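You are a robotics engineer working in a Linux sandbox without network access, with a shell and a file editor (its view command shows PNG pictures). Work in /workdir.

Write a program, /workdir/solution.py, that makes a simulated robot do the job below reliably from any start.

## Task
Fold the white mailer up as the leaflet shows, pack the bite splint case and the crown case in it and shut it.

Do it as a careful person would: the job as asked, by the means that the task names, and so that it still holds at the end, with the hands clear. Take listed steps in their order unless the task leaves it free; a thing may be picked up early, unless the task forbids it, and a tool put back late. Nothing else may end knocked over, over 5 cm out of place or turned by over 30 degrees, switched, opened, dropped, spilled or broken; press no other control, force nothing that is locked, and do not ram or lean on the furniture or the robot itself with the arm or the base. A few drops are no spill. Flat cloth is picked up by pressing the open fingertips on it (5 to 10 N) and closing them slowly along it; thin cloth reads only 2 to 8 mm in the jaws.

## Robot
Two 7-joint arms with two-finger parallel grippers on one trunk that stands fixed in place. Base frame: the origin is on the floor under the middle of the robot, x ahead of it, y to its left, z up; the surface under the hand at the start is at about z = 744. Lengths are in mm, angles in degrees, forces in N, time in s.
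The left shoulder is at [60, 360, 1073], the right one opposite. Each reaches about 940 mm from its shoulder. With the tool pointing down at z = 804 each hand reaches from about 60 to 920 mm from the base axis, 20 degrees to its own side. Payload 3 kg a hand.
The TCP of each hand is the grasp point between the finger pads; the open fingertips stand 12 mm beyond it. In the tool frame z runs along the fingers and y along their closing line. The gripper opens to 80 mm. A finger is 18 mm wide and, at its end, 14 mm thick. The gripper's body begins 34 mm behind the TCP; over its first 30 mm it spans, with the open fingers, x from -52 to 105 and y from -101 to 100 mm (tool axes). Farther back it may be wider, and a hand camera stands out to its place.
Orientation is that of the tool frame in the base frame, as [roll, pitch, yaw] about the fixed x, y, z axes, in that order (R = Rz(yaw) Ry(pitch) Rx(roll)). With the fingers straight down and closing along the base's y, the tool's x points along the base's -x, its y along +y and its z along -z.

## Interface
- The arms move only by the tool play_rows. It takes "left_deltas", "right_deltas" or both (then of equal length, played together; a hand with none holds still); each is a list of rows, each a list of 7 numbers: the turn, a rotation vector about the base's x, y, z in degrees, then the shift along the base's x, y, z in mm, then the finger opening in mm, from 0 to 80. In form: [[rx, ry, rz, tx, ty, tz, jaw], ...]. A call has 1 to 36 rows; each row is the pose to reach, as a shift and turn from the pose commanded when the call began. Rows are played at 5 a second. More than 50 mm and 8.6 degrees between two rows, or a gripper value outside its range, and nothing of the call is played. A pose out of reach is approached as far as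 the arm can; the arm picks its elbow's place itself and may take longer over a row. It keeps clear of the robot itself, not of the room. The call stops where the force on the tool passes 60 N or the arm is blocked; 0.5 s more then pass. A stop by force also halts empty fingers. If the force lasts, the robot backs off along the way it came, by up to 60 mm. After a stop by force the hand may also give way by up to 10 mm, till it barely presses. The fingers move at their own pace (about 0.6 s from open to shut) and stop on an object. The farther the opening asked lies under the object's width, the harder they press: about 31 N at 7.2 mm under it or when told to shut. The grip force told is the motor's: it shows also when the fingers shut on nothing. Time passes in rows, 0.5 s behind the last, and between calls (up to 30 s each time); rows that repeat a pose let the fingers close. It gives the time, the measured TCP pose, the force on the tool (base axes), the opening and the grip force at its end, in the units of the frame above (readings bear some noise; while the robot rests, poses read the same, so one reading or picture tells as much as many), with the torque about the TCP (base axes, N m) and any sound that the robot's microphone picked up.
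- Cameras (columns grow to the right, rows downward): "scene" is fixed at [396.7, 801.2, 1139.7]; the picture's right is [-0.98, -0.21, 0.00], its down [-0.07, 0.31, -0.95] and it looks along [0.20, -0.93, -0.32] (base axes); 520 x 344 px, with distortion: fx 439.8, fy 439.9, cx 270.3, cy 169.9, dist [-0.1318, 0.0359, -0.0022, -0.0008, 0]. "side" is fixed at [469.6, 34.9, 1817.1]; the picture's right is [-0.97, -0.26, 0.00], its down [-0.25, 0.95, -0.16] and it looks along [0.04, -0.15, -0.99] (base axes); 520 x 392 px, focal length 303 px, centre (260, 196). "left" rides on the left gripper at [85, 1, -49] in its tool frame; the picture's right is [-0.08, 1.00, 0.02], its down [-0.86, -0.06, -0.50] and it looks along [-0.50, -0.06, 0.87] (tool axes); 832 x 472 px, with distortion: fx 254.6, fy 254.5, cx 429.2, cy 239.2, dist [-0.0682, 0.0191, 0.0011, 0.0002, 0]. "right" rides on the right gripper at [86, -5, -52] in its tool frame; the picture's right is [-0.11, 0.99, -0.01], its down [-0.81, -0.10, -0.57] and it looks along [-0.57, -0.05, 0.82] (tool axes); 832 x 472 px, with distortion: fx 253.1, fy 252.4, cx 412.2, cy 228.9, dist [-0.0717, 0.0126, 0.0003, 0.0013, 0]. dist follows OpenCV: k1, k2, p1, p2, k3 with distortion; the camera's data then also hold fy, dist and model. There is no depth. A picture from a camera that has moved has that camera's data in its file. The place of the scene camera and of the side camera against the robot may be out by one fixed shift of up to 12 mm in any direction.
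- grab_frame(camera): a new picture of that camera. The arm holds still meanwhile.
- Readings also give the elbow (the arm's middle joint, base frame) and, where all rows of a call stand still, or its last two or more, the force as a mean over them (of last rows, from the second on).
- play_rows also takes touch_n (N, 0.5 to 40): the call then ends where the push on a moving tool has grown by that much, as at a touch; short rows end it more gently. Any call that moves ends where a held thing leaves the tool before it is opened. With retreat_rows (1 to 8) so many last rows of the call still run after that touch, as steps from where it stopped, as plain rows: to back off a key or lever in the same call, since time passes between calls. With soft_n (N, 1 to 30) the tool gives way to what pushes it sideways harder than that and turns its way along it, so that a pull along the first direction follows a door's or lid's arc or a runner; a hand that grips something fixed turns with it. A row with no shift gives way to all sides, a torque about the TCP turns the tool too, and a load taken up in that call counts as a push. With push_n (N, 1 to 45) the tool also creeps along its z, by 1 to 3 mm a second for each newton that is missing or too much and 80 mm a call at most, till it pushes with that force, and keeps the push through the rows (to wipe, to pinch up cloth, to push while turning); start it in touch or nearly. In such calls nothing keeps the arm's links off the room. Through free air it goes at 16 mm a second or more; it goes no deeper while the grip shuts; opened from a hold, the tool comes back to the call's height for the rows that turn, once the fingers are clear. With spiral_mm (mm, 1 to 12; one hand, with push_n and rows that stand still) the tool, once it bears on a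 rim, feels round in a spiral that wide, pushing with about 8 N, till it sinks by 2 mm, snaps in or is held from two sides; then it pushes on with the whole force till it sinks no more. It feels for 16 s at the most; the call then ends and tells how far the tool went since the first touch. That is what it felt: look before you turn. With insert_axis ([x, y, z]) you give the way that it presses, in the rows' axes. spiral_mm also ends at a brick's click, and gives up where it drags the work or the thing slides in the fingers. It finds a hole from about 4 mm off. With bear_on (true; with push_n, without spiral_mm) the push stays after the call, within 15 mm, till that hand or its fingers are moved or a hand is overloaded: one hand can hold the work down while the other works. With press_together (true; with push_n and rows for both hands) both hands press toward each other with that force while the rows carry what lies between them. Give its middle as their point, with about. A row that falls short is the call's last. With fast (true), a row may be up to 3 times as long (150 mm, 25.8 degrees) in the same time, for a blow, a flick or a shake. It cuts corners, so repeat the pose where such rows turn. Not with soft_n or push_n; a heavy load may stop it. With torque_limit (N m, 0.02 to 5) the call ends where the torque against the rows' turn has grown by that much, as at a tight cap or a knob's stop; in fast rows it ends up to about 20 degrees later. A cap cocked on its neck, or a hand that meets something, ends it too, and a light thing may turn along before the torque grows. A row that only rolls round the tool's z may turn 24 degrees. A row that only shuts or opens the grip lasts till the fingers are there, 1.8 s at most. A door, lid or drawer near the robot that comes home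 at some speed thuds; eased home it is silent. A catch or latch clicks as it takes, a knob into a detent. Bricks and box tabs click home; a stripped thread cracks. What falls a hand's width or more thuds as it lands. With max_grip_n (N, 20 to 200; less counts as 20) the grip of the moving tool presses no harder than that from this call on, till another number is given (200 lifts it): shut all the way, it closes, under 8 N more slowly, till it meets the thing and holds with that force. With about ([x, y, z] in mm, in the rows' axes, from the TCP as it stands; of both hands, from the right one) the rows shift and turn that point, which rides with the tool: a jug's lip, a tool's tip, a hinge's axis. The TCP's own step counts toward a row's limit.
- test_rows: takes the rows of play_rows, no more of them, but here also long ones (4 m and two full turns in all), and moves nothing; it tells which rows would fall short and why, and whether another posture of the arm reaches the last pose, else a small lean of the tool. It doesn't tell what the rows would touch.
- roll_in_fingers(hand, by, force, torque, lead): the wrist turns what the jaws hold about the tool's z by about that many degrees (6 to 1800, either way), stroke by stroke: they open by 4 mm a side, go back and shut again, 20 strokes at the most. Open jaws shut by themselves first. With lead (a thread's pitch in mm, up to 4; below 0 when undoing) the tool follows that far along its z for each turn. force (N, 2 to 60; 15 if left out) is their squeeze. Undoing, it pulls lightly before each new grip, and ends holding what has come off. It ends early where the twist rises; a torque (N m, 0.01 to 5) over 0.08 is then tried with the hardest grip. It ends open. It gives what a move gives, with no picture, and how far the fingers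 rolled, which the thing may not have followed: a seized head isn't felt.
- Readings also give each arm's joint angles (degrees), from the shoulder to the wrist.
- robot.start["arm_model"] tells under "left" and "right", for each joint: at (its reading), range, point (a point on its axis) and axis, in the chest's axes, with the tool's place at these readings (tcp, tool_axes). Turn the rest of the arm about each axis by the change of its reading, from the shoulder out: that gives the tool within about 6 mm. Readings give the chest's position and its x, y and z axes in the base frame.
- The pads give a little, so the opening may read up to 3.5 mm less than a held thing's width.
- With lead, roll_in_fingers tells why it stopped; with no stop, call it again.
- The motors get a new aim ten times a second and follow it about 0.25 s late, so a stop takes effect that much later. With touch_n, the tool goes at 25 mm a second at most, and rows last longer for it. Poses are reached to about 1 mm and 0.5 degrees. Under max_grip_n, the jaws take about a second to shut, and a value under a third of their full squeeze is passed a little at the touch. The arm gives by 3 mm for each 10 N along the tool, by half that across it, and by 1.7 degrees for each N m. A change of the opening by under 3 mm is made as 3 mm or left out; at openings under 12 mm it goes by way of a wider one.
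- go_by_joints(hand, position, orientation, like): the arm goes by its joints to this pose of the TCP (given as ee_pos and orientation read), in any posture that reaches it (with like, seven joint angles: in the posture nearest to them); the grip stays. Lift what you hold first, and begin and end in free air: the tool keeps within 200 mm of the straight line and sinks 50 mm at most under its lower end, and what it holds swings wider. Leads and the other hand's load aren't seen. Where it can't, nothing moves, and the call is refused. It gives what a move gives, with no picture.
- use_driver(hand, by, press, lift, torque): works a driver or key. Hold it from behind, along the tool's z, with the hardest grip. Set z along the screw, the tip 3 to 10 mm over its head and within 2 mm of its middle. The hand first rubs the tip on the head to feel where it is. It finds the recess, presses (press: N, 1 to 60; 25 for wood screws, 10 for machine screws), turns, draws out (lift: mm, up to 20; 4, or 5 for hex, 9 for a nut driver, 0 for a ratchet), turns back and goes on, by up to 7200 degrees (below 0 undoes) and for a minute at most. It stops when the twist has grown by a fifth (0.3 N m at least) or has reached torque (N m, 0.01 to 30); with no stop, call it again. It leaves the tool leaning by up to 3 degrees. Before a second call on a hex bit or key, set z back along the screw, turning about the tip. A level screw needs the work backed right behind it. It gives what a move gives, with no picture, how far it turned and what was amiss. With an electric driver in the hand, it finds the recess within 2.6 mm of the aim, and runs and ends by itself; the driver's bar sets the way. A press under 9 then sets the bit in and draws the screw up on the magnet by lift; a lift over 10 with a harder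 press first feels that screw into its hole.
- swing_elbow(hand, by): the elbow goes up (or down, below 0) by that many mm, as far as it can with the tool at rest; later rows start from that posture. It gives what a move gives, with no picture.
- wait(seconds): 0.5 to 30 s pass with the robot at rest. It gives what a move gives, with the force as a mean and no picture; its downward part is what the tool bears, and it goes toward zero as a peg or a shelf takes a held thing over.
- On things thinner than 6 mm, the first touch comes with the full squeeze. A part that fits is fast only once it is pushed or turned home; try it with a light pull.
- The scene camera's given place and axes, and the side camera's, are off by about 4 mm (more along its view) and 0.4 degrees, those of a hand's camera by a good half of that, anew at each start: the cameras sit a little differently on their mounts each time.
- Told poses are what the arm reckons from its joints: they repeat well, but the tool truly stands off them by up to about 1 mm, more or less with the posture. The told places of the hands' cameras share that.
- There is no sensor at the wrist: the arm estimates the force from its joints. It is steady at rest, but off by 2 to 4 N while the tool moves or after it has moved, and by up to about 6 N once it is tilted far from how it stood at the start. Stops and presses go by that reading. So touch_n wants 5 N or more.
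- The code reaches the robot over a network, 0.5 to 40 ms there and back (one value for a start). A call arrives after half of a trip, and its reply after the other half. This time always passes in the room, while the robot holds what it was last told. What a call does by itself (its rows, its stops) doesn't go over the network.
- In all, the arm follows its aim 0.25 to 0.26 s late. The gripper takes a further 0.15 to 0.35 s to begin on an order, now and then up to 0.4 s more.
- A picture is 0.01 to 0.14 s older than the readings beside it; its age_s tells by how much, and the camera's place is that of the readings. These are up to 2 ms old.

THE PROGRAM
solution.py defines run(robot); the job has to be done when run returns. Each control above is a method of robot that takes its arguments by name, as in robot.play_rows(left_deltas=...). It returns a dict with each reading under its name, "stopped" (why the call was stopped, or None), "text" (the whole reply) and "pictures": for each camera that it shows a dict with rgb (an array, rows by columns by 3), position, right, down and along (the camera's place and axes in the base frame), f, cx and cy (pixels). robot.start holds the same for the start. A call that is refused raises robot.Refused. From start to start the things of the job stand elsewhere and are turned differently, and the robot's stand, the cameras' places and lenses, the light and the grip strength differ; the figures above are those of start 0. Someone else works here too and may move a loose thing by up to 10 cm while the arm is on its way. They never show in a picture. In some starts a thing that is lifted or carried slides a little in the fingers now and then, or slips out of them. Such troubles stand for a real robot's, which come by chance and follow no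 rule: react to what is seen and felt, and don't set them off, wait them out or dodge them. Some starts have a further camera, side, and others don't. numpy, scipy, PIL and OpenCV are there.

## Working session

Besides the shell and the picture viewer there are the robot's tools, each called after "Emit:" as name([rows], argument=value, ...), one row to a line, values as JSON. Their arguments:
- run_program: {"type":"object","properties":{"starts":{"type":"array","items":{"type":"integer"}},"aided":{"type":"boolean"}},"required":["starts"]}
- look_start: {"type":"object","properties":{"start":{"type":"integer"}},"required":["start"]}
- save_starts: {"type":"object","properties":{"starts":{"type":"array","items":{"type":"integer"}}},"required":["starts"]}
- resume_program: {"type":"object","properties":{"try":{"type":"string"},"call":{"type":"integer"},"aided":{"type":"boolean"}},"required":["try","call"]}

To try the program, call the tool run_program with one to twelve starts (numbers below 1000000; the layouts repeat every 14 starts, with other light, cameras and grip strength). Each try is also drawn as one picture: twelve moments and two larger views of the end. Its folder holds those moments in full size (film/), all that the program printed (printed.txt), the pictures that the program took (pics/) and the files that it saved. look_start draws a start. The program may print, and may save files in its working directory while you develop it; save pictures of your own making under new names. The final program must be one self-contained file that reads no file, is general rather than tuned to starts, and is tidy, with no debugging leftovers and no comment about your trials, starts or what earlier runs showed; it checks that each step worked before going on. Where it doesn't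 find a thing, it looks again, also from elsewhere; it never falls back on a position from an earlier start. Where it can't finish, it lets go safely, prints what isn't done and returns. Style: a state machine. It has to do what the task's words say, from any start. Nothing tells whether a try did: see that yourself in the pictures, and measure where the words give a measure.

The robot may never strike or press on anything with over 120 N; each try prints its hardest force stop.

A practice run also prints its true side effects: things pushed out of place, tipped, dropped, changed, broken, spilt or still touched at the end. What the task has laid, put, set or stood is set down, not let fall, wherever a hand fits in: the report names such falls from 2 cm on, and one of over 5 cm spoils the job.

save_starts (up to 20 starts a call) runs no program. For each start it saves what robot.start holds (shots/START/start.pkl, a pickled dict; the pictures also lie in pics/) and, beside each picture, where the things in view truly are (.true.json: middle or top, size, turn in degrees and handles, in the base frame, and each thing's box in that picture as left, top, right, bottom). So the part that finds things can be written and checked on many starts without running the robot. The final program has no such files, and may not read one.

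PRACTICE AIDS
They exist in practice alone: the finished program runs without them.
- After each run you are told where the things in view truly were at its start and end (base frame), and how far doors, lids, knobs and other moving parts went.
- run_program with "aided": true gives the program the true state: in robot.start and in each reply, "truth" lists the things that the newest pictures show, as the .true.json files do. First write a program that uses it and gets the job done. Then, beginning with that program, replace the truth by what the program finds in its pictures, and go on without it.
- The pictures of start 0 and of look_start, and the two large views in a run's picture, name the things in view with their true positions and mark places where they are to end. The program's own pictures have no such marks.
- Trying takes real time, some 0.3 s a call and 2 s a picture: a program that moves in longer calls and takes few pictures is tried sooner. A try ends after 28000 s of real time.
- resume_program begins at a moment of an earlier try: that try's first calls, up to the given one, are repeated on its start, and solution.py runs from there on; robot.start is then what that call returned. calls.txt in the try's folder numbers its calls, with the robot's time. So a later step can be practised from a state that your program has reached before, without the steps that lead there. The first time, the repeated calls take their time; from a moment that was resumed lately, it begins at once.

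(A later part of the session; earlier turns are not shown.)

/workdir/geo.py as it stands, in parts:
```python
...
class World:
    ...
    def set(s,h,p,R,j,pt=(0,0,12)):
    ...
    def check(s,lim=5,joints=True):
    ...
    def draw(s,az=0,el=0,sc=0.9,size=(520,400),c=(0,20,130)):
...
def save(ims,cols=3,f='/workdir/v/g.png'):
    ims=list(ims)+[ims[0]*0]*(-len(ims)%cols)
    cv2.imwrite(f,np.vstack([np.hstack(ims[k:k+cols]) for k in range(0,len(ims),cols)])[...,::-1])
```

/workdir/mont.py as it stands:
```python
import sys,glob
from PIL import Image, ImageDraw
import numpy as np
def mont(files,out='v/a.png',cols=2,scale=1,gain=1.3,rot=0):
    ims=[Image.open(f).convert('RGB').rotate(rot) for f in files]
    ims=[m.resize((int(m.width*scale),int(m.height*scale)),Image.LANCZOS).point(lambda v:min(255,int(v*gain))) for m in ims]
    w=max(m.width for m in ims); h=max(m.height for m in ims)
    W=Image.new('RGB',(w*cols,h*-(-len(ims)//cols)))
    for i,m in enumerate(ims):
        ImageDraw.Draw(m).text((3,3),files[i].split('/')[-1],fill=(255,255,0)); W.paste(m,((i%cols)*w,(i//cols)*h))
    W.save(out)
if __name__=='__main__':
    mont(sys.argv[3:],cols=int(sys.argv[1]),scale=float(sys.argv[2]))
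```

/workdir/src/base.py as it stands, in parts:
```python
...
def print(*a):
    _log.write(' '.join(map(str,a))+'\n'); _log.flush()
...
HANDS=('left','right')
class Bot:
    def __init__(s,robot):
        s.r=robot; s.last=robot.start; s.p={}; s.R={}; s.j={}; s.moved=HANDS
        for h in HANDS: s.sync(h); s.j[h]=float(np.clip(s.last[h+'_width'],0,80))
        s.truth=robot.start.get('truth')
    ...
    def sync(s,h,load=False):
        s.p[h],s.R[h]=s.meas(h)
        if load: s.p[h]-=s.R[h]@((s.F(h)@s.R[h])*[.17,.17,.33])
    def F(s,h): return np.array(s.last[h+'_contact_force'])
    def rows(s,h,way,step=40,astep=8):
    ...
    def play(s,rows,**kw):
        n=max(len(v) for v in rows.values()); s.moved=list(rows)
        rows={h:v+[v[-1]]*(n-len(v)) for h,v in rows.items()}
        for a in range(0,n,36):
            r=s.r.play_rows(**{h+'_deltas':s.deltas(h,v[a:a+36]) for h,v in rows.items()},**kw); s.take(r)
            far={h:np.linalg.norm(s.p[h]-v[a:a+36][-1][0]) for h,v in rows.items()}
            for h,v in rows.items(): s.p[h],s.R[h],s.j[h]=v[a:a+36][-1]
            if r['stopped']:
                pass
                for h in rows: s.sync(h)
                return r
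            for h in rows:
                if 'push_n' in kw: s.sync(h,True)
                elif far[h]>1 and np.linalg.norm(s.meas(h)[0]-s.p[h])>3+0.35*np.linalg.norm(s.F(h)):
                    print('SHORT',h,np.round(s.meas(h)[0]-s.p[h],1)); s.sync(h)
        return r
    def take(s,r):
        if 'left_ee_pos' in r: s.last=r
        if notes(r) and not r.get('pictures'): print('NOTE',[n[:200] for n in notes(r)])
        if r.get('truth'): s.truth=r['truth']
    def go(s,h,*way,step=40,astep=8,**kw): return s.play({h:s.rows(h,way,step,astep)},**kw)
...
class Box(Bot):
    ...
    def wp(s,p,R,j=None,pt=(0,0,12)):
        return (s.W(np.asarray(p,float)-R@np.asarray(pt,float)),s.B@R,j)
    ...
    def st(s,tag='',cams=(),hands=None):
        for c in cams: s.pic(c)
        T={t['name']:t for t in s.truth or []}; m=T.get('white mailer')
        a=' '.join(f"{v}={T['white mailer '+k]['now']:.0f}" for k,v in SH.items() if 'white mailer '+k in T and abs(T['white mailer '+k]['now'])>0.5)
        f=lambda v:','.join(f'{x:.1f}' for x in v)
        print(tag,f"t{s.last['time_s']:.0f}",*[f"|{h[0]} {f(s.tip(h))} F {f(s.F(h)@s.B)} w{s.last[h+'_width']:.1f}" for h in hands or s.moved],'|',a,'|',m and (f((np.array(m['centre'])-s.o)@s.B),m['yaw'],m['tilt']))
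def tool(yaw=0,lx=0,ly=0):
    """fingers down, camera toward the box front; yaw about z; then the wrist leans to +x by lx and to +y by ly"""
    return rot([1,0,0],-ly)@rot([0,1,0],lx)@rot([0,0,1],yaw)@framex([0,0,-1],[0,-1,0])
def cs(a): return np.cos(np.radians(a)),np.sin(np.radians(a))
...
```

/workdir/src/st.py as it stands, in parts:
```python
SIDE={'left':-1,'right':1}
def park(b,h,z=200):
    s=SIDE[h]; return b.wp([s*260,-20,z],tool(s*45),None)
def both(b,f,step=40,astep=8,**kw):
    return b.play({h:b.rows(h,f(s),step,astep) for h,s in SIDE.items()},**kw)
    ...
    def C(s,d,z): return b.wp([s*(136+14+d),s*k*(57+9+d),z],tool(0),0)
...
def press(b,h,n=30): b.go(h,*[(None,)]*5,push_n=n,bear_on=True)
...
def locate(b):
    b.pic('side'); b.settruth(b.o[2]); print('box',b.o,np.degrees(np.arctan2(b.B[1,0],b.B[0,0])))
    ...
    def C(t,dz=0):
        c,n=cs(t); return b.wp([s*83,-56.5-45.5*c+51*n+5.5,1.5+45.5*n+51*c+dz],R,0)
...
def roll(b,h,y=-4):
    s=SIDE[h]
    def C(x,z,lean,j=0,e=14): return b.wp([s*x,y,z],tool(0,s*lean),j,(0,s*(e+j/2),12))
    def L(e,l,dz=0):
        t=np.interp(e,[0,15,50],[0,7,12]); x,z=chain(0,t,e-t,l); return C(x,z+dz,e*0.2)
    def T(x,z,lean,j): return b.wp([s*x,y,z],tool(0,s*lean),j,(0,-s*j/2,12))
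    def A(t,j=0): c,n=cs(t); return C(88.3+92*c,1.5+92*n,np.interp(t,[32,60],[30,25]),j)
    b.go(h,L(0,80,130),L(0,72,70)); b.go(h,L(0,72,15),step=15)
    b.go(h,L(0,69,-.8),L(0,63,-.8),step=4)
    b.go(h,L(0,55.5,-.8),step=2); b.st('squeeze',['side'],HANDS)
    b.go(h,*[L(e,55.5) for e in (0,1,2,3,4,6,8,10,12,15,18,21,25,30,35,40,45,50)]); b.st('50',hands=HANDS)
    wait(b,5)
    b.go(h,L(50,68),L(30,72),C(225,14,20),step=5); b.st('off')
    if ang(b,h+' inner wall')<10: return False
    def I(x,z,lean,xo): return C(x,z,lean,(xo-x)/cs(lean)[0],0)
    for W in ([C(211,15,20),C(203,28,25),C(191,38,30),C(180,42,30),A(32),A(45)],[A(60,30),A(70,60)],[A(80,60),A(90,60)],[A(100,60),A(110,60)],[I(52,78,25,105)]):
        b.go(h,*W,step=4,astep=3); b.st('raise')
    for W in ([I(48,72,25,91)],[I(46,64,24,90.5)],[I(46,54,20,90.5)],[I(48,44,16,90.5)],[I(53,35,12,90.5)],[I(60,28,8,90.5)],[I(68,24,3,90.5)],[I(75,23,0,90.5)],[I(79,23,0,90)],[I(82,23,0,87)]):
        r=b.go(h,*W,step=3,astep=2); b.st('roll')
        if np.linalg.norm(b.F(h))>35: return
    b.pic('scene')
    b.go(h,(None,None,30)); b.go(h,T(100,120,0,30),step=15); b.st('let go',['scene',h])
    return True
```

View /workdir/v/a.png

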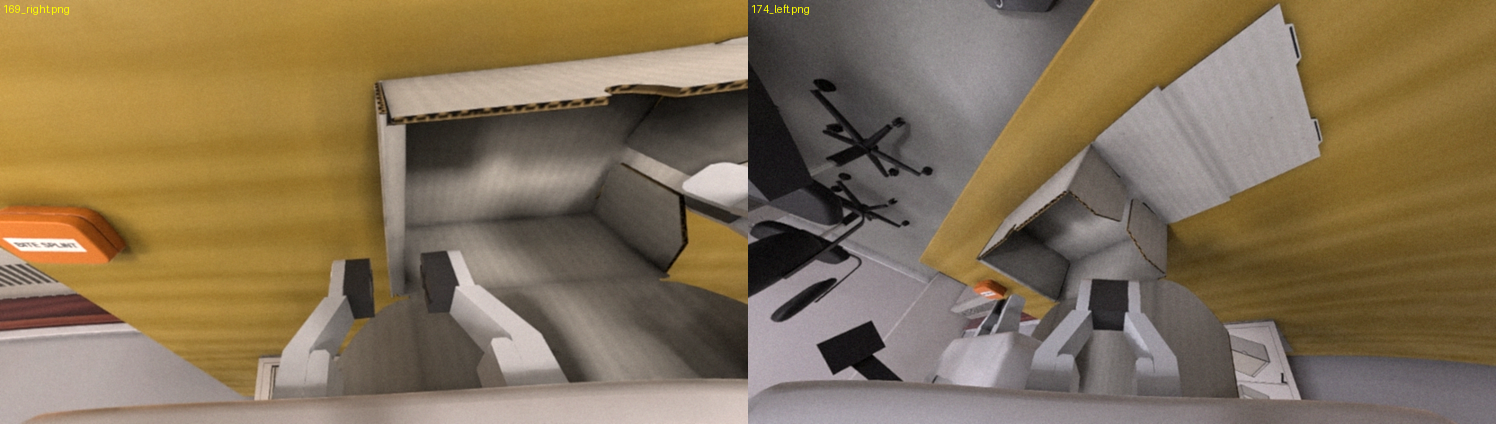

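```bash
cd /workdir && tail -2 runs/031_start5/calls.txt; python3 - <<'E'
s=open('src/st.py').read()
a=s.index("    for W in ([C(211,15,20)")
s=s[:a]+'''    def J(w,l,lean,xo=90.5): c,n=cs(w); return I(82+l*c+1.5*n,67+l*n-1.5*c,lean,xo)
    for W in ([C(211,15,20),C(203,28,25),C(191,38,30),C(180,42,30),A(32),A(45)],[A(60,30),A(70,60),A(80,60),A(90,60),A(100,60),A(110,60)]):
        b.go(h,*W,step=4,astep=3); b.st('raise')
    for W in ([I(52,80,25,110),I(36,82,25,100),J(172,50,25,92)],[J(185,49,24),J(200,47,22),J(215,45,18)],[J(230,43,12),J(240,42,8),J(250,41,4)],[J(258,40.5,0),J(265,40,0)],[C(81.5,26,0,13,0),(None,)]):
        r=b.go(h,*W,step=3,astep=2,max_grip_n=200); b.st('roll',hands=HANDS)
        if np.linalg.norm(b.F(h))>35: return
    b.go(h,C(81.5,21,0,13,0),step=1)
    b.go(h,*[(None,)]*12,push_n=25); b.st('palm',hands=HANDS)
    b.go(h,(b.p[h]+[0,0,10],),step=3); b.sync(h)
    b.go(h,C(74,30,0,22,0),C(74,90,0,22,0),step=8); b.st('up',[h],HANDS)
    return True
def holdtop(b,g):
    s=SIDE[g]; R=tool(s*45,s*12)
    b.go(g,b.wp([s*100,-20,110],R,0),b.wp([s*85,-15,85],R,0)); b.go(g,b.wp([s*85,-15,68],R,0),step=3); press(b,g,25); b.st('hold')
def letgo(b,g):
    b.sync(g,True); b.go(g,(b.p[g]+[0,0,20],),step=3); b.sync(g); b.go(g,(b.p[g]+[-10,0,50],))
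'''
open('src/st.py','w').write(s)
E
cat > src/m.py <<'E'
def run(robot):
    b=Box(robot); b.o=np.array([0,0,748.8]); locate(b)
    b.go('left',park(b,'left'))
    holdtop(b,'right'); locate(b); roll(b,'left'); letgo(b,'right')
    both(b,lambda s:[park(b,'left' if s<0 else 'right')]); b.st('end',['scene','side','left','right'])
E
./mk
```

```text
132 348.4 s wait
133 348.5 s grab_frame
```

Emit:
resume_program(try="031_start5", call=133, aided=true)

```text
start 5: the program ran to its end; ended at 411 s after 33 calls; force stops 0; side effects: none; picture: runs/032_start5/film.png
truly, at the start (base frame, mm): white mailer middle [614.0, 45.0, 750.0], turned -156.0 degrees; bite splint case middle [566.0, -358.0, 759.0], turned 80.0 degrees; white mailer inside top [616.0, 41.0, 752.0], turned -156.0 degrees; crown case middle [642.0, 339.0, 758.0], turned -21.0 degrees; white mailer right lid wing middle [594.0, -156.0, 750.0], turned to 0.0 degrees (shut 90.0, open 0.0); white mailer right back ear middle [549.0, -79.0, 750.0], turned to 0.0 degrees (shut 90.0, open 0.0); white mailer right inner wall middle [441.0, -33.0, 750.0], turned to -0.0 degrees (shut 90.0, open 0.0); white mailer right wall top middle [473.0, -18.0, 750.0], turned to -0.0 degrees (shut 90.0, open 0.0); white mailer left front ear middle [679.0, 169.0, 750.0], turned to -0.0 degrees (shut 90.0, open 0.0); white mailer right outer wall middle [504.0, -4.0, 750.0], turned to -0.0 degrees (shut 90.0, open 0.0); white mailer front wall middle [578.0, 125.0, 750.0], turned to 0.0 degrees (shut 90.0, open 0.0); white mailer lid middle [685.0, -114.0, 750.0], turned to -0.0 degrees (shut 90.0, open 0.0); white mailer back wall middle [650.0, -35.0, 750.0], turned to -0.0 degrees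 (shut 90.0, open 0.0); white mailer tuck flap middle [719.0, -189.0, 750.0], turned to -0.0 degrees (shut 90.0, open 0.0); white mailer left outer wall middle [723.0, 94.0, 750.0], turned to -0.0 degrees (shut 90.0, open 0.0); white mailer left wall top middle [755.0, 109.0, 750.0], turned to 0.0 degrees (shut 90.0, open 0.0)
truly, at the end (base frame, mm): white mailer middle [550.0, 6.0, 750.0], turned -93.0 degrees; bite splint case middle [566.0, -358.0, 759.0], turned 80.0 degrees; white mailer inside top [554.0, 6.0, 752.0], turned -93.0 degrees; crown case middle [642.0, 339.0, 758.0], turned -21.0 degrees; white mailer left lid wing middle [616.0, 103.0, 868.0], turned to -1.5 degrees (shut 90.0, open 0.0); white mailer right lid wing middle [606.0, -97.0, 868.0], turned to -0.2 degrees (shut 90.0, open 0.0); white mailer left wall top middle [556.0, 133.0, 803.0], turned to 38.0 degrees (shut 90.0, open 0.0); white mailer left inner wall middle [554.0, 104.0, 815.0], turned to 74.2 degrees (shut 90.0, open 0.0); white mailer right wall top middle [545.0, -79.0, 813.0], turned to 89.1 degrees (shut 90.0, open 0.0); white mailer left outer wall middle [555.0, 114.0, 775.0], turned to 51.6 degrees (shut 90.0, open 0.0); white mailer right outer wall middle [545.0, -82.0, 782.0], turned to 89.6 degrees (shut 90.0, open 0.0); white mailer left front ear middle [522.0, 93.0, 780.0], turned to 89.1 degrees (shut 90.0, open 0.0); white mailer right inner wall middle [546.0, -75.0, 782.0], turned to 90.3 degrees (shut 90.0, open 0.0); white mailer left back ear middle [586.0, 90.0, 781.0], turned to 89.4 degrees (shut 90.0, open 0.0); white mailer right back ear middle [578.0, -80.0, 781.0], turned to 89.6 degrees (shut 90.0, open 0.0); white mailer tuck flap middle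 [615.0, 3.0, 951.0], turned to -0.0 degrees (shut 90.0, open 0.0)
truly, parts that move: white mailer right lid wing turns from 90 (shut) to 0 (open) degrees: 0 at the start, -0.2 to 0 on the way, -0.2 at the end; white mailer right back ear turns from 90 (shut) to 0 (open) degrees: 0 at the start, 0 to 91.1 on the way, 89.6 at the end; white mailer right inner wall turns from 90 (shut) to 0 (open) degrees: -0 at the start, -0 to 116.3 on the way, 90.3 at the end; white mailer right wall top turns from 90 (shut) to 0 (open) degrees: -0 at the start, -0 to 90.4 on the way, 89.1 at the end; white mailer left front ear turns from 90 (shut) to 0 (open) degrees: -0 at the start, -0 to 102.1 on the way, 89.1 at the end; white mailer right outer wall turns from 90 (shut) to 0 (open) degrees: -0 at the start, -0 to 90.5 on the way, 89.6 at the end; white mailer front wall turns from 90 (shut) to 0 (open) degrees: 0 at the start, 0 to 91.2 on the way, 90.1 at the end; white mailer lid turns from 90 (shut) to 0 (open) degrees: -0 at the start, -3.2 to -0 on the way, -1.4 at the end
```

```bash
cd /workdir && cat $(./L)/log.txt | cut -c1-260;  python3 mont.py 2 0.8 $(ls $(./L)/pics/*.png | tail -4)
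```

```text
box [549.    4.  748.8] -92.99999999999999
hold t355 |r 83.6,-14.5,65.5 F 7.1,-4.5,22.5 w0.0 | F=90 B=88 lid=-2 LFe=94 RFe=91 LBe=94 RBe=91 Ro=90 Rt=89 Ri=90 | ('-1.1,0.9,1.2', -93.0, 0)
box [550.    5.  748.8] -92.99999999999999
squeeze t362 |l -231.7,-4.4,0.2 F -13.2,-2.0,5.0 w0.0 |r 84.6,-15.4,65.5 F 7.5,-4.5,24.0 w0.0 | F=90 B=88 lid=-2 RFe=91 RBe=91 Lo=1 Ro=90 Rt=89 Ri=90 | ('0.0,0.0,1.2', -93.0, 0)
50 t366 |l -208.8,-4.0,42.7 F -6.2,1.3,-0.2 w0.0 |r 84.6,-15.3,65.5 F 7.6,-4.5,23.3 w0.0 | F=90 B=88 lid=-2 RFe=91 RBe=91 Lt=12 Li=38 Ro=90 Rt=89 Ri=90 | ('0.0,0.0,1.2', -93.0, 0)
off t375 |l -237.9,-4.0,9.0 F -0.3,-0.3,-0.6 w0.0 | F=90 B=88 lid=-2 RFe=91 RBe=91 Li=18 Ro=90 Rt=89 Ri=90 | ('0.0,0.0,1.2', -93.0, 0)
raise t381 |l -165.9,-4.4,59.6 F -3.9,-0.0,-2.0 w0.0 | F=90 LFe=94 RFe=91 LBe=94 RBe=91 Lo=18 Lt=12 Li=62 Ro=90 Rt=89 Ri=90 | ('0.0,0.0,1.2', -93.0, 0)
raise t386 |l -95.7,-4.2,69.8 F -2.0,-0.9,1.5 w60.2 | Lw=-2 LFe=94 RFe=91 LBe=94 RBe=91 Lo=85 Lt=11 Li=63 Ro=90 Rt=89 Ri=90 | ('0.0,0.0,1.2', -93.0, 0)
roll t390 |l -62.2,-4.3,62.2 F -2.3,1.8,0.5 w65.6 |r 83.9,-15.0,65.4 F 4.9,-3.6,25.5 w0.0 | Lw=-2 LFe=94 RFe=91 LBe=94 RBe=91 Lo=90 Lt=12 Li=74 Ro=90 Rt=89 Ri=90 | ('0.0,0.0,1.2', -93.0, 0)
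roll t393 |l -67.5,-4.1,36.3 F -4.1,0.1,3.9 w46.4 |r 83.9,-15.0,65.4 F 4.6,-3.2,24.4 w0.0 | F=90 LFe=94 RFe=91 LBe=94 RBe=91 Lo=90 Lt=10 Li=115 Ro=90 Rt=89 Ri=90 | ('0.0,0.0,1.2', -93.0, 0)
NOTE ['stopped in row 8 (left hand): the held thing left the tool; the commanded pose is now the measured one']
roll t395 |l -77.8,-4.0,28.4 F 1.2,1.2,0.3 w23.6 |r 84.1,-14.9,65.4 F 4.7,-3.4,25.4 w0.0 | F=90 LFe=90 RFe=91 LBe=90 RBe=91 Lo=90 Lt=19 Li=137 Ro=90 Rt=89 Ri=90 | ('0.0,0.0,1.2', -93.0, 0)
NOTE ['stopped in row 4 (left hand): the held thing left the tool; the commanded pose is now the measured one']
roll t397 |l -83.9,-4.0,27.3 F 0.3,-0.6,-0.3 w11.0 |r 83.9,-14.9,65.4 F 4.3,-2.4,23.9 w0.0 | F=90 LFe=90 RFe=91 LBe=90 RBe=91 Lo=91 Lt=46 Li=128 Ro=90 Rt=89 Ri=90 | ('0.0,0.0,1.2', -93.0, 0)
roll t398 |l -85.2,-3.8,26.6 F 6.3,0.0,-0.1 w13.8 |r 83.9,-14.9,65.4 F 4.6,-2.9,25.2 w0.0 | F=90 LFe=90 RFe=91 LBe=90 RBe=91 Lo=90 Lt=51 Li=124 Ro=90 Rt=89 Ri=90 | ('0.0,0.0,1.2', -93.0, 0)
palm t402 |l -85.2,-3.3,21.9 F 0.8,-5.5,24.1 w13.2 |r 83.8,-14.9,65.4 F 3.9,-1.8,23.3 w0.0 | F=90 LFe=90 RFe=91 LBe=90 RBe=91 Lo=90 Lt=70 Li=108 Ro=90 Rt=89 Ri=90 | ('0.0,0.0,1.2', -93.0, 0)
up t406 |l -86.9,-4.7,88.9 F 0.5,1.3,-3.4 w22.4 |r 83.6,-14.8,65.4 F 3.5,-2.4,23.6 w0.0 | F=90 Lw=-2 LFe=89 RFe=91 LBe=89 Lo=52 Lt=38 Li=74 Ro=90 Rt=89 Ri=90 | ('0.0,0.0,1.2', -93.0, 0)
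end t411 |l -261.4,-20.3,198.6 F 0.3,1.1,-2.0 w22.4 |r 260.7,-19.8,199.3 F -0.9,0.2,-0.3 w0.0 | Lw=-2 LFe=89 LBe=89 RBe=90 Lo=52 Lt=38 Li=74 Ro=90 Rt=89 Ri=90 | ('-1.0,-0.1,1.2', -93.0, 0)
```

View /workdir/v/a.png

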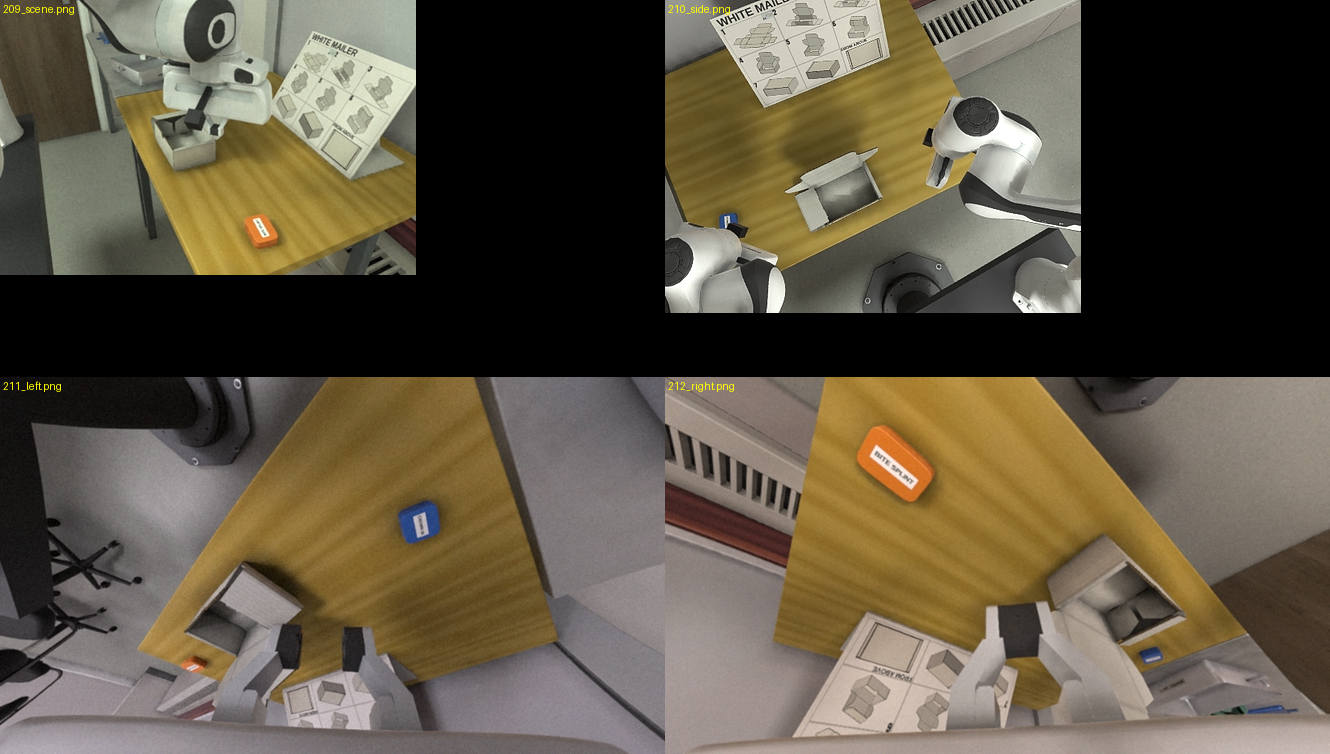

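```bash
cd /workdir && sed -n '148,158p' runs/032_start5/calls.txt; python3 - <<'E'
s=open('src/base.py').read()
s=s.replace("""                for h in rows: s.sync(h)
                return r
""","""                for h in rows: s.sync(h)
                if 'held thing left' in r['stopped'] and not s.carrying:
                    k=a+int(r['stopped'].split('row ')[1].split()[0])
                    return s.play({h:s.rows(h,v[min(k,n-1):]) for h,v in rows.items()},**kw)
                return r
""").replace("s.moved=HANDS\n","s.moved=HANDS; s.carrying=False; s.clicks=0\n")
s=s.replace("        if 'left_ee_pos' in r: s.last=r\n","        if 'left_ee_pos' in r: s.last=r\n        s.clicks+=str(r.get('heard','')).count('click')\n")
open('src/base.py','w').write(s)
s=open('src/st.py').read()
a=s.index("    b.go(h,C(81.5,21,0,13,0),step=1)"); b=s.index("def holdtop")
s=s[:a]+'''    return lock(b,h,y)
def lock(b,h,y=-4):
    s=SIDE[h]; c0=b.clicks
    def C(x,z,j): return b.wp([s*x,y,z],tool(0),j)
    for k in range(4):
        b.go(h,C(86.5,24 if k==0 else 18,0),(None,),step=9); b.st('squeeze',hands=HANDS)
        b.go(h,C(88,21,13),(None,),step=9); b.st('open')
        b.go(h,*[(None,)]*10,push_n=28); b.st('palm',hands=HANDS)
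        if b.clicks>c0: break
    b.go(h,(b.p[h]+[0,0,12],),step=3); b.sync(h)
    b.go(h,C(85,30,22),C(85,90,22),step=8); b.st('up',[h],HANDS)
    return b.clicks>c0
'''+s[b:]
s=s.replace(",[C(81.5,26,0,13,0),(None,)]):","):")
open('src/st.py','w').write(s)
E
cat > src/m.py <<'E'
def run(robot):
    b=Box(robot); b.o=np.array([0,0,748.8]); locate(b)
    lock(b,'left'); letgo(b,'right')
    both(b,lambda s:[park(b,'left' if s<0 else 'right')]); b.st('end',['scene','side','left','right'])
E
./mk
```

```text
148 381.0 s play_rows
149 386.3 s play_rows
150 390.1 s play_rows
151 392.9 s play_rows
152 395.1 s play_rows
153 396.6 s play_rows
154 397.8 s play_rows
155 399.3 s play_rows
156 402.2 s play_rows
157 403.6 s play_rows
158 406.1 s play_rows
```

Emit:
resume_program(try="032_start5", call=153, aided=true)

```text
start 5: the program ran to its end; ended at 416 s after 17 calls; force stops 0; side effects: none; picture: runs/033_start5/film.png
truly, at the start (base frame, mm): white mailer middle [614.0, 45.0, 750.0], turned -156.0 degrees; bite splint case middle [566.0, -358.0, 759.0], turned 80.0 degrees; white mailer inside top [616.0, 41.0, 752.0], turned -156.0 degrees; crown case middle [642.0, 339.0, 758.0], turned -21.0 degrees; white mailer right lid wing middle [594.0, -156.0, 750.0], turned to 0.0 degrees (shut 90.0, open 0.0); white mailer right back ear middle [549.0, -79.0, 750.0], turned to 0.0 degrees (shut 90.0, open 0.0); white mailer right inner wall middle [441.0, -33.0, 750.0], turned to -0.0 degrees (shut 90.0, open 0.0); white mailer right wall top middle [473.0, -18.0, 750.0], turned to -0.0 degrees (shut 90.0, open 0.0); white mailer left front ear middle [679.0, 169.0, 750.0], turned to -0.0 degrees (shut 90.0, open 0.0); white mailer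 right outer wall middle [504.0, -4.0, 750.0], turned to -0.0 degrees (shut 90.0, open 0.0); white mailer front wall middle [578.0, 125.0, 750.0], turned to 0.0 degrees (shut 90.0, open 0.0); white mailer lid middle [685.0, -114.0, 750.0], turned to -0.0 degrees (shut 90.0, open 0.0); white mailer back wall middle [650.0, -35.0, 750.0], turned to -0.0 degrees (shut 90.0, open 0.0); white mailer tuck flap middle [719.0, -189.0, 750.0], turned to -0.0 degrees (shut 90.0, open 0.0); white mailer left outer wall middle [723.0, 94.0, 750.0], turned to -0.0 degrees (shut 90.0, open 0.0); white mailer left wall top middle [755.0, 109.0, 750.0], turned to 0.0 degrees (shut 90.0, open 0.0)
truly, at the end (base frame, mm): white mailer middle [549.0, 7.0, 750.0], turned -93.0 degrees; bite splint case middle [566.0, -358.0, 759.0], turned 80.0 degrees; white mailer inside top [553.0, 6.0, 752.0], turned -93.0 degrees; crown case middle [642.0, 339.0, 758.0], turned -21.0 degrees; white mailer left lid wing middle [614.0, 104.0, 868.0], turned to -1.5 degrees (shut 90.0, open 0.0); white mailer right lid wing middle [604.0, -96.0, 868.0], turned to -0.2 degrees (shut 90.0, open 0.0); white mailer left wall top middle [553.0, 92.0, 813.0], turned to 89.1 degrees (shut 90.0, open 0.0); white mailer right wall top middle [545.0, -79.0, 813.0], turned to 89.1 degrees (shut 90.0, open 0.0); white mailer left outer wall middle [553.0, 95.0, 782.0], turned to 89.6 degrees (shut 90.0, open 0.0); white mailer right outer wall middle [545.0, -82.0, 782.0], turned to 89.6 degrees (shut 90.0, open 0.0); white mailer left inner wall middle [553.0, 88.0, 782.0], turned to 90.3 degrees (shut 90.0, open 0.0); white mailer right inner wall middle [546.0, -75.0, 782.0], turned to 90.3 degrees (shut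 90.0, open 0.0); white mailer left back ear middle [585.0, 90.0, 781.0], turned to 89.5 degrees (shut 90.0, open 0.0); white mailer right back ear middle [577.0, -80.0, 781.0], turned to 90.0 degrees (shut 90.0, open 0.0); white mailer tuck flap middle [612.0, 4.0, 951.0], turned to -0.0 degrees (shut 90.0, open 0.0); white mailer lid middle [609.0, 4.0, 868.0], turned to -1.4 degrees (shut 90.0, open 0.0)
truly, parts that move: white mailer right lid wing turns from 90 (shut) to 0 (open) degrees: 0 at the start, -0.2 to 0 on the way, -0.2 at the end; white mailer right back ear turns from 90 (shut) to 0 (open) degrees: 0 at the start, 0 to 91.1 on the way, 90 at the end; white mailer right inner wall turns from 90 (shut) to 0 (open) degrees: -0 at the start, -0 to 90.3 on the way, 90.3 at the end; white mailer right wall top turns from 90 (shut) to 0 (open) degrees: -0 at the start, -0 to 89.2 on the way, 89.1 at the end; white mailer left front ear turns from 90 (shut) to 0 (open) degrees: -0 at the start, -0 to 94 on the way, 89.5 at the end; white mailer right outer wall turns from 90 (shut) to 0 (open) degrees: -0 at the start, -0 to 90.5 on the way, 89.6 at the end; white mailer front wall turns from 90 (shut) to 0 (open) degrees: 0 at the start, 0 to 90.3 on the way, 90.2 at the end; white mailer lid turns from 90 (shut) to 0 (open) degrees: -0 at the start, -1.5 to -0 on the way, -1.4 at the end
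```

```bash
cd /workdir && cat $(./L)/log.txt | cut -c1-260; tail -1 $(./L)/calls.txt
```

```text
box [550.    5.  748.8] -92.99999999999999
squeeze t398 |l -85.3,-3.8,26.1 F 1.6,-0.3,3.8 w8.6 |r 84.0,-14.8,65.4 F 4.6,-2.7,24.6 w0.0 | F=90 LFe=90 RFe=91 LBe=90 RBe=91 Lo=90 Lt=55 Li=124 Ro=90 Rt=89 Ri=90 | ('0.0,0.0,1.2', -93.0, 0)
open t399 |l -85.6,-3.7,23.3 F 4.1,-0.1,5.1 w12.8 | F=90 LFe=90 RFe=91 LBe=90 RBe=91 Lo=90 Lt=55 Li=122 Ro=90 Rt=89 Ri=90 | ('0.0,0.0,1.2', -93.0, 0)
palm t402 |l -85.2,-3.4,21.6 F 1.7,-6.3,27.9 w12.6 |r 84.0,-14.7,65.4 F 4.7,-2.0,25.9 w0.0 | F=90 LFe=90 RFe=91 LBe=90 RBe=91 Lo=90 Lt=70 Li=108 Ro=90 Rt=89 Ri=90 | ('0.0,0.0,1.2', -93.0, 0)
squeeze t403 |l -85.5,-3.7,21.8 F 6.3,0.7,11.6 w9.0 |r 84.0,-14.7,65.4 F 4.1,-1.7,23.3 w0.0 | F=90 LFe=90 RFe=91 LBe=90 RBe=91 Lo=90 Lt=69 Li=111 Ro=90 Rt=89 Ri=90 | ('0.0,0.0,1.2', -93.0, 0)
open t404 |l -87.3,-4.4,22.0 F 5.5,2.4,6.9 w13.4 | F=90 LFe=90 RFe=91 LBe=90 RBe=91 Lo=90 Lt=69 Li=111 Ro=90 Rt=89 Ri=90 | ('0.0,0.0,1.2', -93.0, 0)
NOTE ['heard: click, click']
palm t407 |l -87.1,-4.1,19.5 F 3.7,-5.0,29.8 w13.2 |r 83.9,-14.7,65.4 F 4.3,-1.6,25.1 w0.0 | F=90 LFe=90 RFe=91 LBe=90 RBe=91 Lo=90 Lt=90 Li=90 Ro=90 Rt=89 Ri=90 | ('0.0,0.0,1.2', -93.0, 0)
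up t411 |l -88.3,-4.7,88.7 F -0.8,1.4,-2.8 w21.6 |r 83.4,-14.9,65.4 F 4.7,-2.6,24.6 w0.0 | F=90 Lw=-2 LFe=90 RFe=91 LBe=90 Lo=90 Lt=89 Li=90 Ro=90 Rt=89 Ri=90 | ('-1.0,-0.1,1.2', -92.0, 0)
end t416 |l -262.9,-20.4,198.2 F -0.3,0.9,-1.3 w21.6 |r 260.6,-19.9,199.8 F -2.3,-0.6,-0.9 w0.0 | lid=-1 Lw=-2 LBe=90 RBe=90 Lo=90 Lt=89 Li=90 Ro=90 Rt=89 Ri=90 | ('-1.9,-1.1,1.2', -93.0, 0)
170 415.9 s grab_frame
```

```bash
cd /workdir && cat > t.py <<'E'
from geo import *
w=World((552,0,745))
A0=dict(F=90,B=88.5,lid=-1.5,LFe=90,RFe=90,LBe=90,RBe=90,Lo=90,Lt=90,Li=90,Ro=90,Rt=90,Ri=90)
ims=[]
def show(t,az=0,el=15):
    print(t,w.check(lim=4)); 
    if az is not None: ims.append(w.draw(az,el,sc=0.62,size=(430,300),c=(0,20,170)))
def wingpose(s,a,u,j,e,lam=72,z=125,yh=60):
    c,n=cs(a); R=tool(s*90,s*lam); f=np.sign(R[1,1])  # tool y sign toward box +y
    return [s*(77+u*c+1.5*n),yh-u*n+1.5*c,z],R,j,(9,-f*(j/2+e),12)
w.A=dict(A0)
w.set('left',[-85,-18,30],tool(0),9)
for a,u,j,e in((-15,40,0,14),(30,40,0,14),(70,45,60,14),(95,32,60,0),(125,31,40,0),(158,30,14.3,0)):
    w.A['Rw']=max(a,0); w.set('right',*wingpose(1,a,u,j,e)); show(f'Rw{a}',20 if a in(-15,158) else None)
w.A['Rw']=94
w.set('right',[91,0,66],tool(90,10),60)
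for a,u,j,e in((-15,40,0,14),(70,45,60,14),(158,30,14.3,0)):
    w.A['Lw']=max(a,0); w.set('left',*wingpose(-1,a,u,j,e)); show(f'Lw{a}',-20 if a==158 else None)
w.A['Lw']=94
def fl(th,be,l,off=0):
    c,n=cs(th); c2,n2=cs(th-be); return 58-109.8*c-l*c2+off*n2,64.3+109.8*n+l*n2+off*c2
xf=-35
for th,be in((92,0),(100,45),(105,85)):
    w.A.update(lid=91.5-th,tuck=be); w.set('left',[xf,*fl(th,be,36)],tool(-90,-15,th-be-90),3); show(f'crank{be}',-60 if be!=45 else None)
for th,be,l,e in((97,50,50,14),(85,85,50,14),(55,90,36,0),(32,112,37,0),(23,110,38,0)):
    R=tool(-90,-15,-12); f=np.sign(R[1,1])
    w.A.update(lid=91.5-th,tuck=be); w.set('left',[xf,*fl(th,be,l,1.5)],R,68,(9,-f*(34+e),12)); show(f'close{th}',-75 if th!=85 else None)
save(ims)
E
python3 t.py
```

```text
Rw-15 l[30, 29, 0, 126, 0, 25, 30]; l.tip+1/Lo -0.3; l.tip+1/LFe 3.0; l.fin+1/Lo -0.3; l.fin+1/LFe 2.6; l.tip-1/Li -0.6; l.tip-1/LFe 3.0; l.fin-1/Li -0.6; l.fin-1/LFe 2.6; r[-1, 35, 9, 112, 82, 68, -144]; r.fin+1/Rw 3.7
Rw30 l[30, 29, 0, 126, 0, 25, 30]; l.tip+1/Lo -0.3; l.tip+1/LFe 3.0; l.fin+1/Lo -0.3; l.fin+1/LFe 2.6; l.tip-1/Li -0.6; l.tip-1/LFe 3.0; l.fin-1/Li -0.6; l.fin-1/LFe 2.6; r[0, 31, 8, 118, 84, 68, -147]; r.tip+1/Rw -1.5; r.fin+1/Rw 2.5
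Rw70 l[30, 29, 0, 126, 0, 25, 30]; l.tip+1/Lo -0.3; l.tip+1/LFe 3.0; l.fin+1/Lo -0.3; l.fin+1/LFe 2.6; l.tip-1/Li -0.6; l.tip-1/LFe 3.0; l.fin-1/Li -0.6; l.fin-1/LFe 2.6; r[2, 32, 8, 116, 85, 66, -146]; r.tip+1/Rw -1.5
Rw95 l[30, 29, 0, 126, 0, 25, 30]; l.tip+1/Lo -0.3; l.tip+1/LFe 3.0; l.fin+1/Lo -0.3; l.fin+1/LFe 2.6; l.tip-1/Li -0.6; l.tip-1/LFe 3.0; l.fin-1/Li -0.6; l.fin-1/LFe 2.6; r[4, 32, 9, 116, 87, 65, -146]; r.tip+1/Rw -1.4
Rw125 l[30, 29, 0, 126, 0, 25, 30]; l.tip+1/Lo -0.3; l.tip+1/LFe 3.0; l.fin+1/Lo -0.3; l.fin+1/LFe 2.6; l.tip-1/Li -0.6; l.tip-1/LFe 3.0; l.fin-1/Li -0.6; l.fin-1/LFe 2.6; r[5, 32, 9, 116, 88, 64, -146]; r.tip+1/Rw -1.3
Rw158 l[30, 29, 0, 126, 0, 25, 30]; l.tip+1/Lo -0.3; l.tip+1/LFe 3.0; l.fin+1/Lo -0.3; l.fin+1/LFe 2.6; l.tip-1/Li -0.6; l.tip-1/LFe 3.0; l.fin-1/Li -0.6; l.fin-1/LFe 2.6; r[6, 33, 9, 115, 89, 63, -146]; r.tip+1/Rw -0.2; r.tip-1/lid -1.5; r.tip-1/Rw 2.6; r.fin-1/lid -1.4; r.fin-1/Rw 1.2
Lw-15 l[-4, 35, 12, 112, 80, 66, -144]; l.fin-1/Lw 3.7; r[19, 25, 8, 128, 14, 24, -76]; r.tip+1/Ro 1.5; r.tip+1/Rt 0.5; r.tip+1/Ri 2.5; r.tip-1/Ro 1.5; r.tip-1/Rt 0.5; r.tip-1/Ri 2.5; r.body/lid 2.4; r.body/Rw 0.9; r.block/Rw -5.6
Lw70 l[2, 32, 8, 116, 85, 66, -146]; l.tip-1/Lw -1.5; r[19, 25, 8, 128, 14, 24, -76]; r.tip+1/Ro 1.5; r.tip+1/Rt 0.5; r.tip+1/Ri 2.5; r.tip-1/Ro 1.5; r.tip-1/Rt 0.5; r.tip-1/Ri 2.5; r.body/lid 2.4; r.body/Rw 0.9; r.block/Rw -5.6
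Lw158 l[6, 33, 9, 115, 89, 63, -146]; l.tip+1/lid -1.5; l.tip+1/Lw 2.6; l.fin+1/lid -1.4; l.fin+1/Lw 1.2; l.tip-1/Lw -0.2; r[19, 25, 8, 128, 14, 24, -76]; r.tip+1/Ro 1.5; r.tip+1/Rt 0.5; r.tip+1/Ri 2.5; r.tip-1/Ro 1.5; r.tip-1/Rt 0.5; r.tip-1/Ri 2.5; r.body/lid 2.4; r.body/Rw 0.9; r.block/Rw -5.6
crank0 l[21, 20, 6, 109, 17, 47, -73]; l.tip+1/tuck -0.1; l.fin+1/tuck -0.1; l.tip-1/tuck 0.1; l.fin-1/tuck 0.1; r[19, 25, 8, 128, 14, 24, -76]; r.tip+1/Ro 1.5; r.tip+1/Rt 0.5; r.tip+1/Ri 2.5; r.tip-1/Ro 1.5; r.tip-1/Rt 0.5; r.tip-1/Ri 2.5; r.body/lid 2.4; r.body/Rw 0.9; r.block/Rw -5.4
crank45 l[48, 17, -18, 133, -7, -6, -55]; l.tip+1/tuck -0.1; l.fin+1/tuck -0.1; l.tip-1/tuck 0.1; l.fin-1/tuck 0.1; r[19, 25, 8, 128, 14, 24, -76]; r.tip+1/Ro 1.5; r.tip+1/Rt 0.5; r.tip+1/Ri 2.5; r.tip-1/Ro 1.5; r.tip-1/Rt 0.5; r.tip-1/Ri 2.5; r.body/lid 2.4; r.body/Rw 0.9; r.block/Rw -1.9
crank85 l[24, 17, 10, 129, -152, 40, 77]; l.tip+1/tuck -0.0; l.fin+1/tuck -0.0; l.tip-1/tuck 0.0; l.fin-1/tuck 0.0; r[19, 25, 8, 128, 14, 24, -76]; r.tip+1/Ro 1.5; r.tip+1/Rt 0.5; r.tip+1/Ri 2.5; r.tip-1/Ro 1.5; r.tip-1/Rt 0.5; r.tip-1/Ri 2.5; r.body/lid 2.4; r.body/Rw 0.9; r.block/Rw 1.8; ARMS 33
close97 l[23, 18, 7, 114, 11, 31, -71]; l.tip-1/tuck -0.1; r[19, 25, 8, 128, 14, 24, -76]; r.tip+1/Ro 1.5; r.tip+1/Rt 0.5; r.tip+1/Ri 2.5; r.tip-1/Ro 1.5; r.tip-1/Rt 0.5; r.tip-1/Ri 2.5; r.body/lid 2.4; r.body/Rw 0.9; r.block/Rw -3.5
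close85 l[24, 17, 7, 123, 12, 23, -71]; l.tip-1/tuck 0.0; r[19, 25, 8, 128, 14, 24, -76]; r.tip+1/Ro 1.5; r.tip+1/Rt 0.5; r.tip+1/Ri 2.5; r.tip-1/Ro 1.5; r.tip-1/Rt 0.5; r.tip-1/Ri 2.5; r.body/lid 2.4; r.body/Rw 0.9; r.block/tuck 1.4; r.block/Rw -4.4
close55 l[25, 17, 9, 131, 14, 14, -71]; l.tip-1/tuck 0.1; r[19, 25, 8, 128, 14, 24, -76]; r.tip+1/Ro 1.5; r.tip+1/Rt 0.5; r.tip+1/Ri 2.5; r.tip-1/Ro 1.5; r.tip-1/Rt 0.5; r.tip-1/Ri 2.5; r.tip-1/Rw 3.9; r.body/lid 2.4; r.body/Rw 0.9; r.block/lid -11.7; r.block/tuck -11.1; r.block/Rw -1.6
close32 l[22, 23, 13, 132, 10, 7, -69]; l.tip-1/tuck 0.1; r[19, 25, 8, 128, 14, 24, -76]; r.tip+1/Ro 1.5; r.tip+1/Rt 0.5; r.tip+1/Ri 2.5; r.tip-1/Ro 1.5; r.tip-1/Rt 0.5; r.tip-1/Ri 2.5; r.tip-1/Rw 4.0; r.body/lid 3.0; r.body/Rw 2.7
close23 l[21, 25, 14, 133, 7, 5, -66]; l.tip+1/lid 1.2; l.tip-1/F 2.3; l.tip-1/tuck 0.1; r[19, 25, 8, 128, 14, 24, -76]; r.tip+1/Ro 1.5; r.tip+1/Rt 0.5; r.tip+1/Ri 2.5; r.tip-1/Ro 1.5; r.tip-1/Rt 0.5; r.tip-1/Ri 2.5; r.tip-1/Rw 3.8
```

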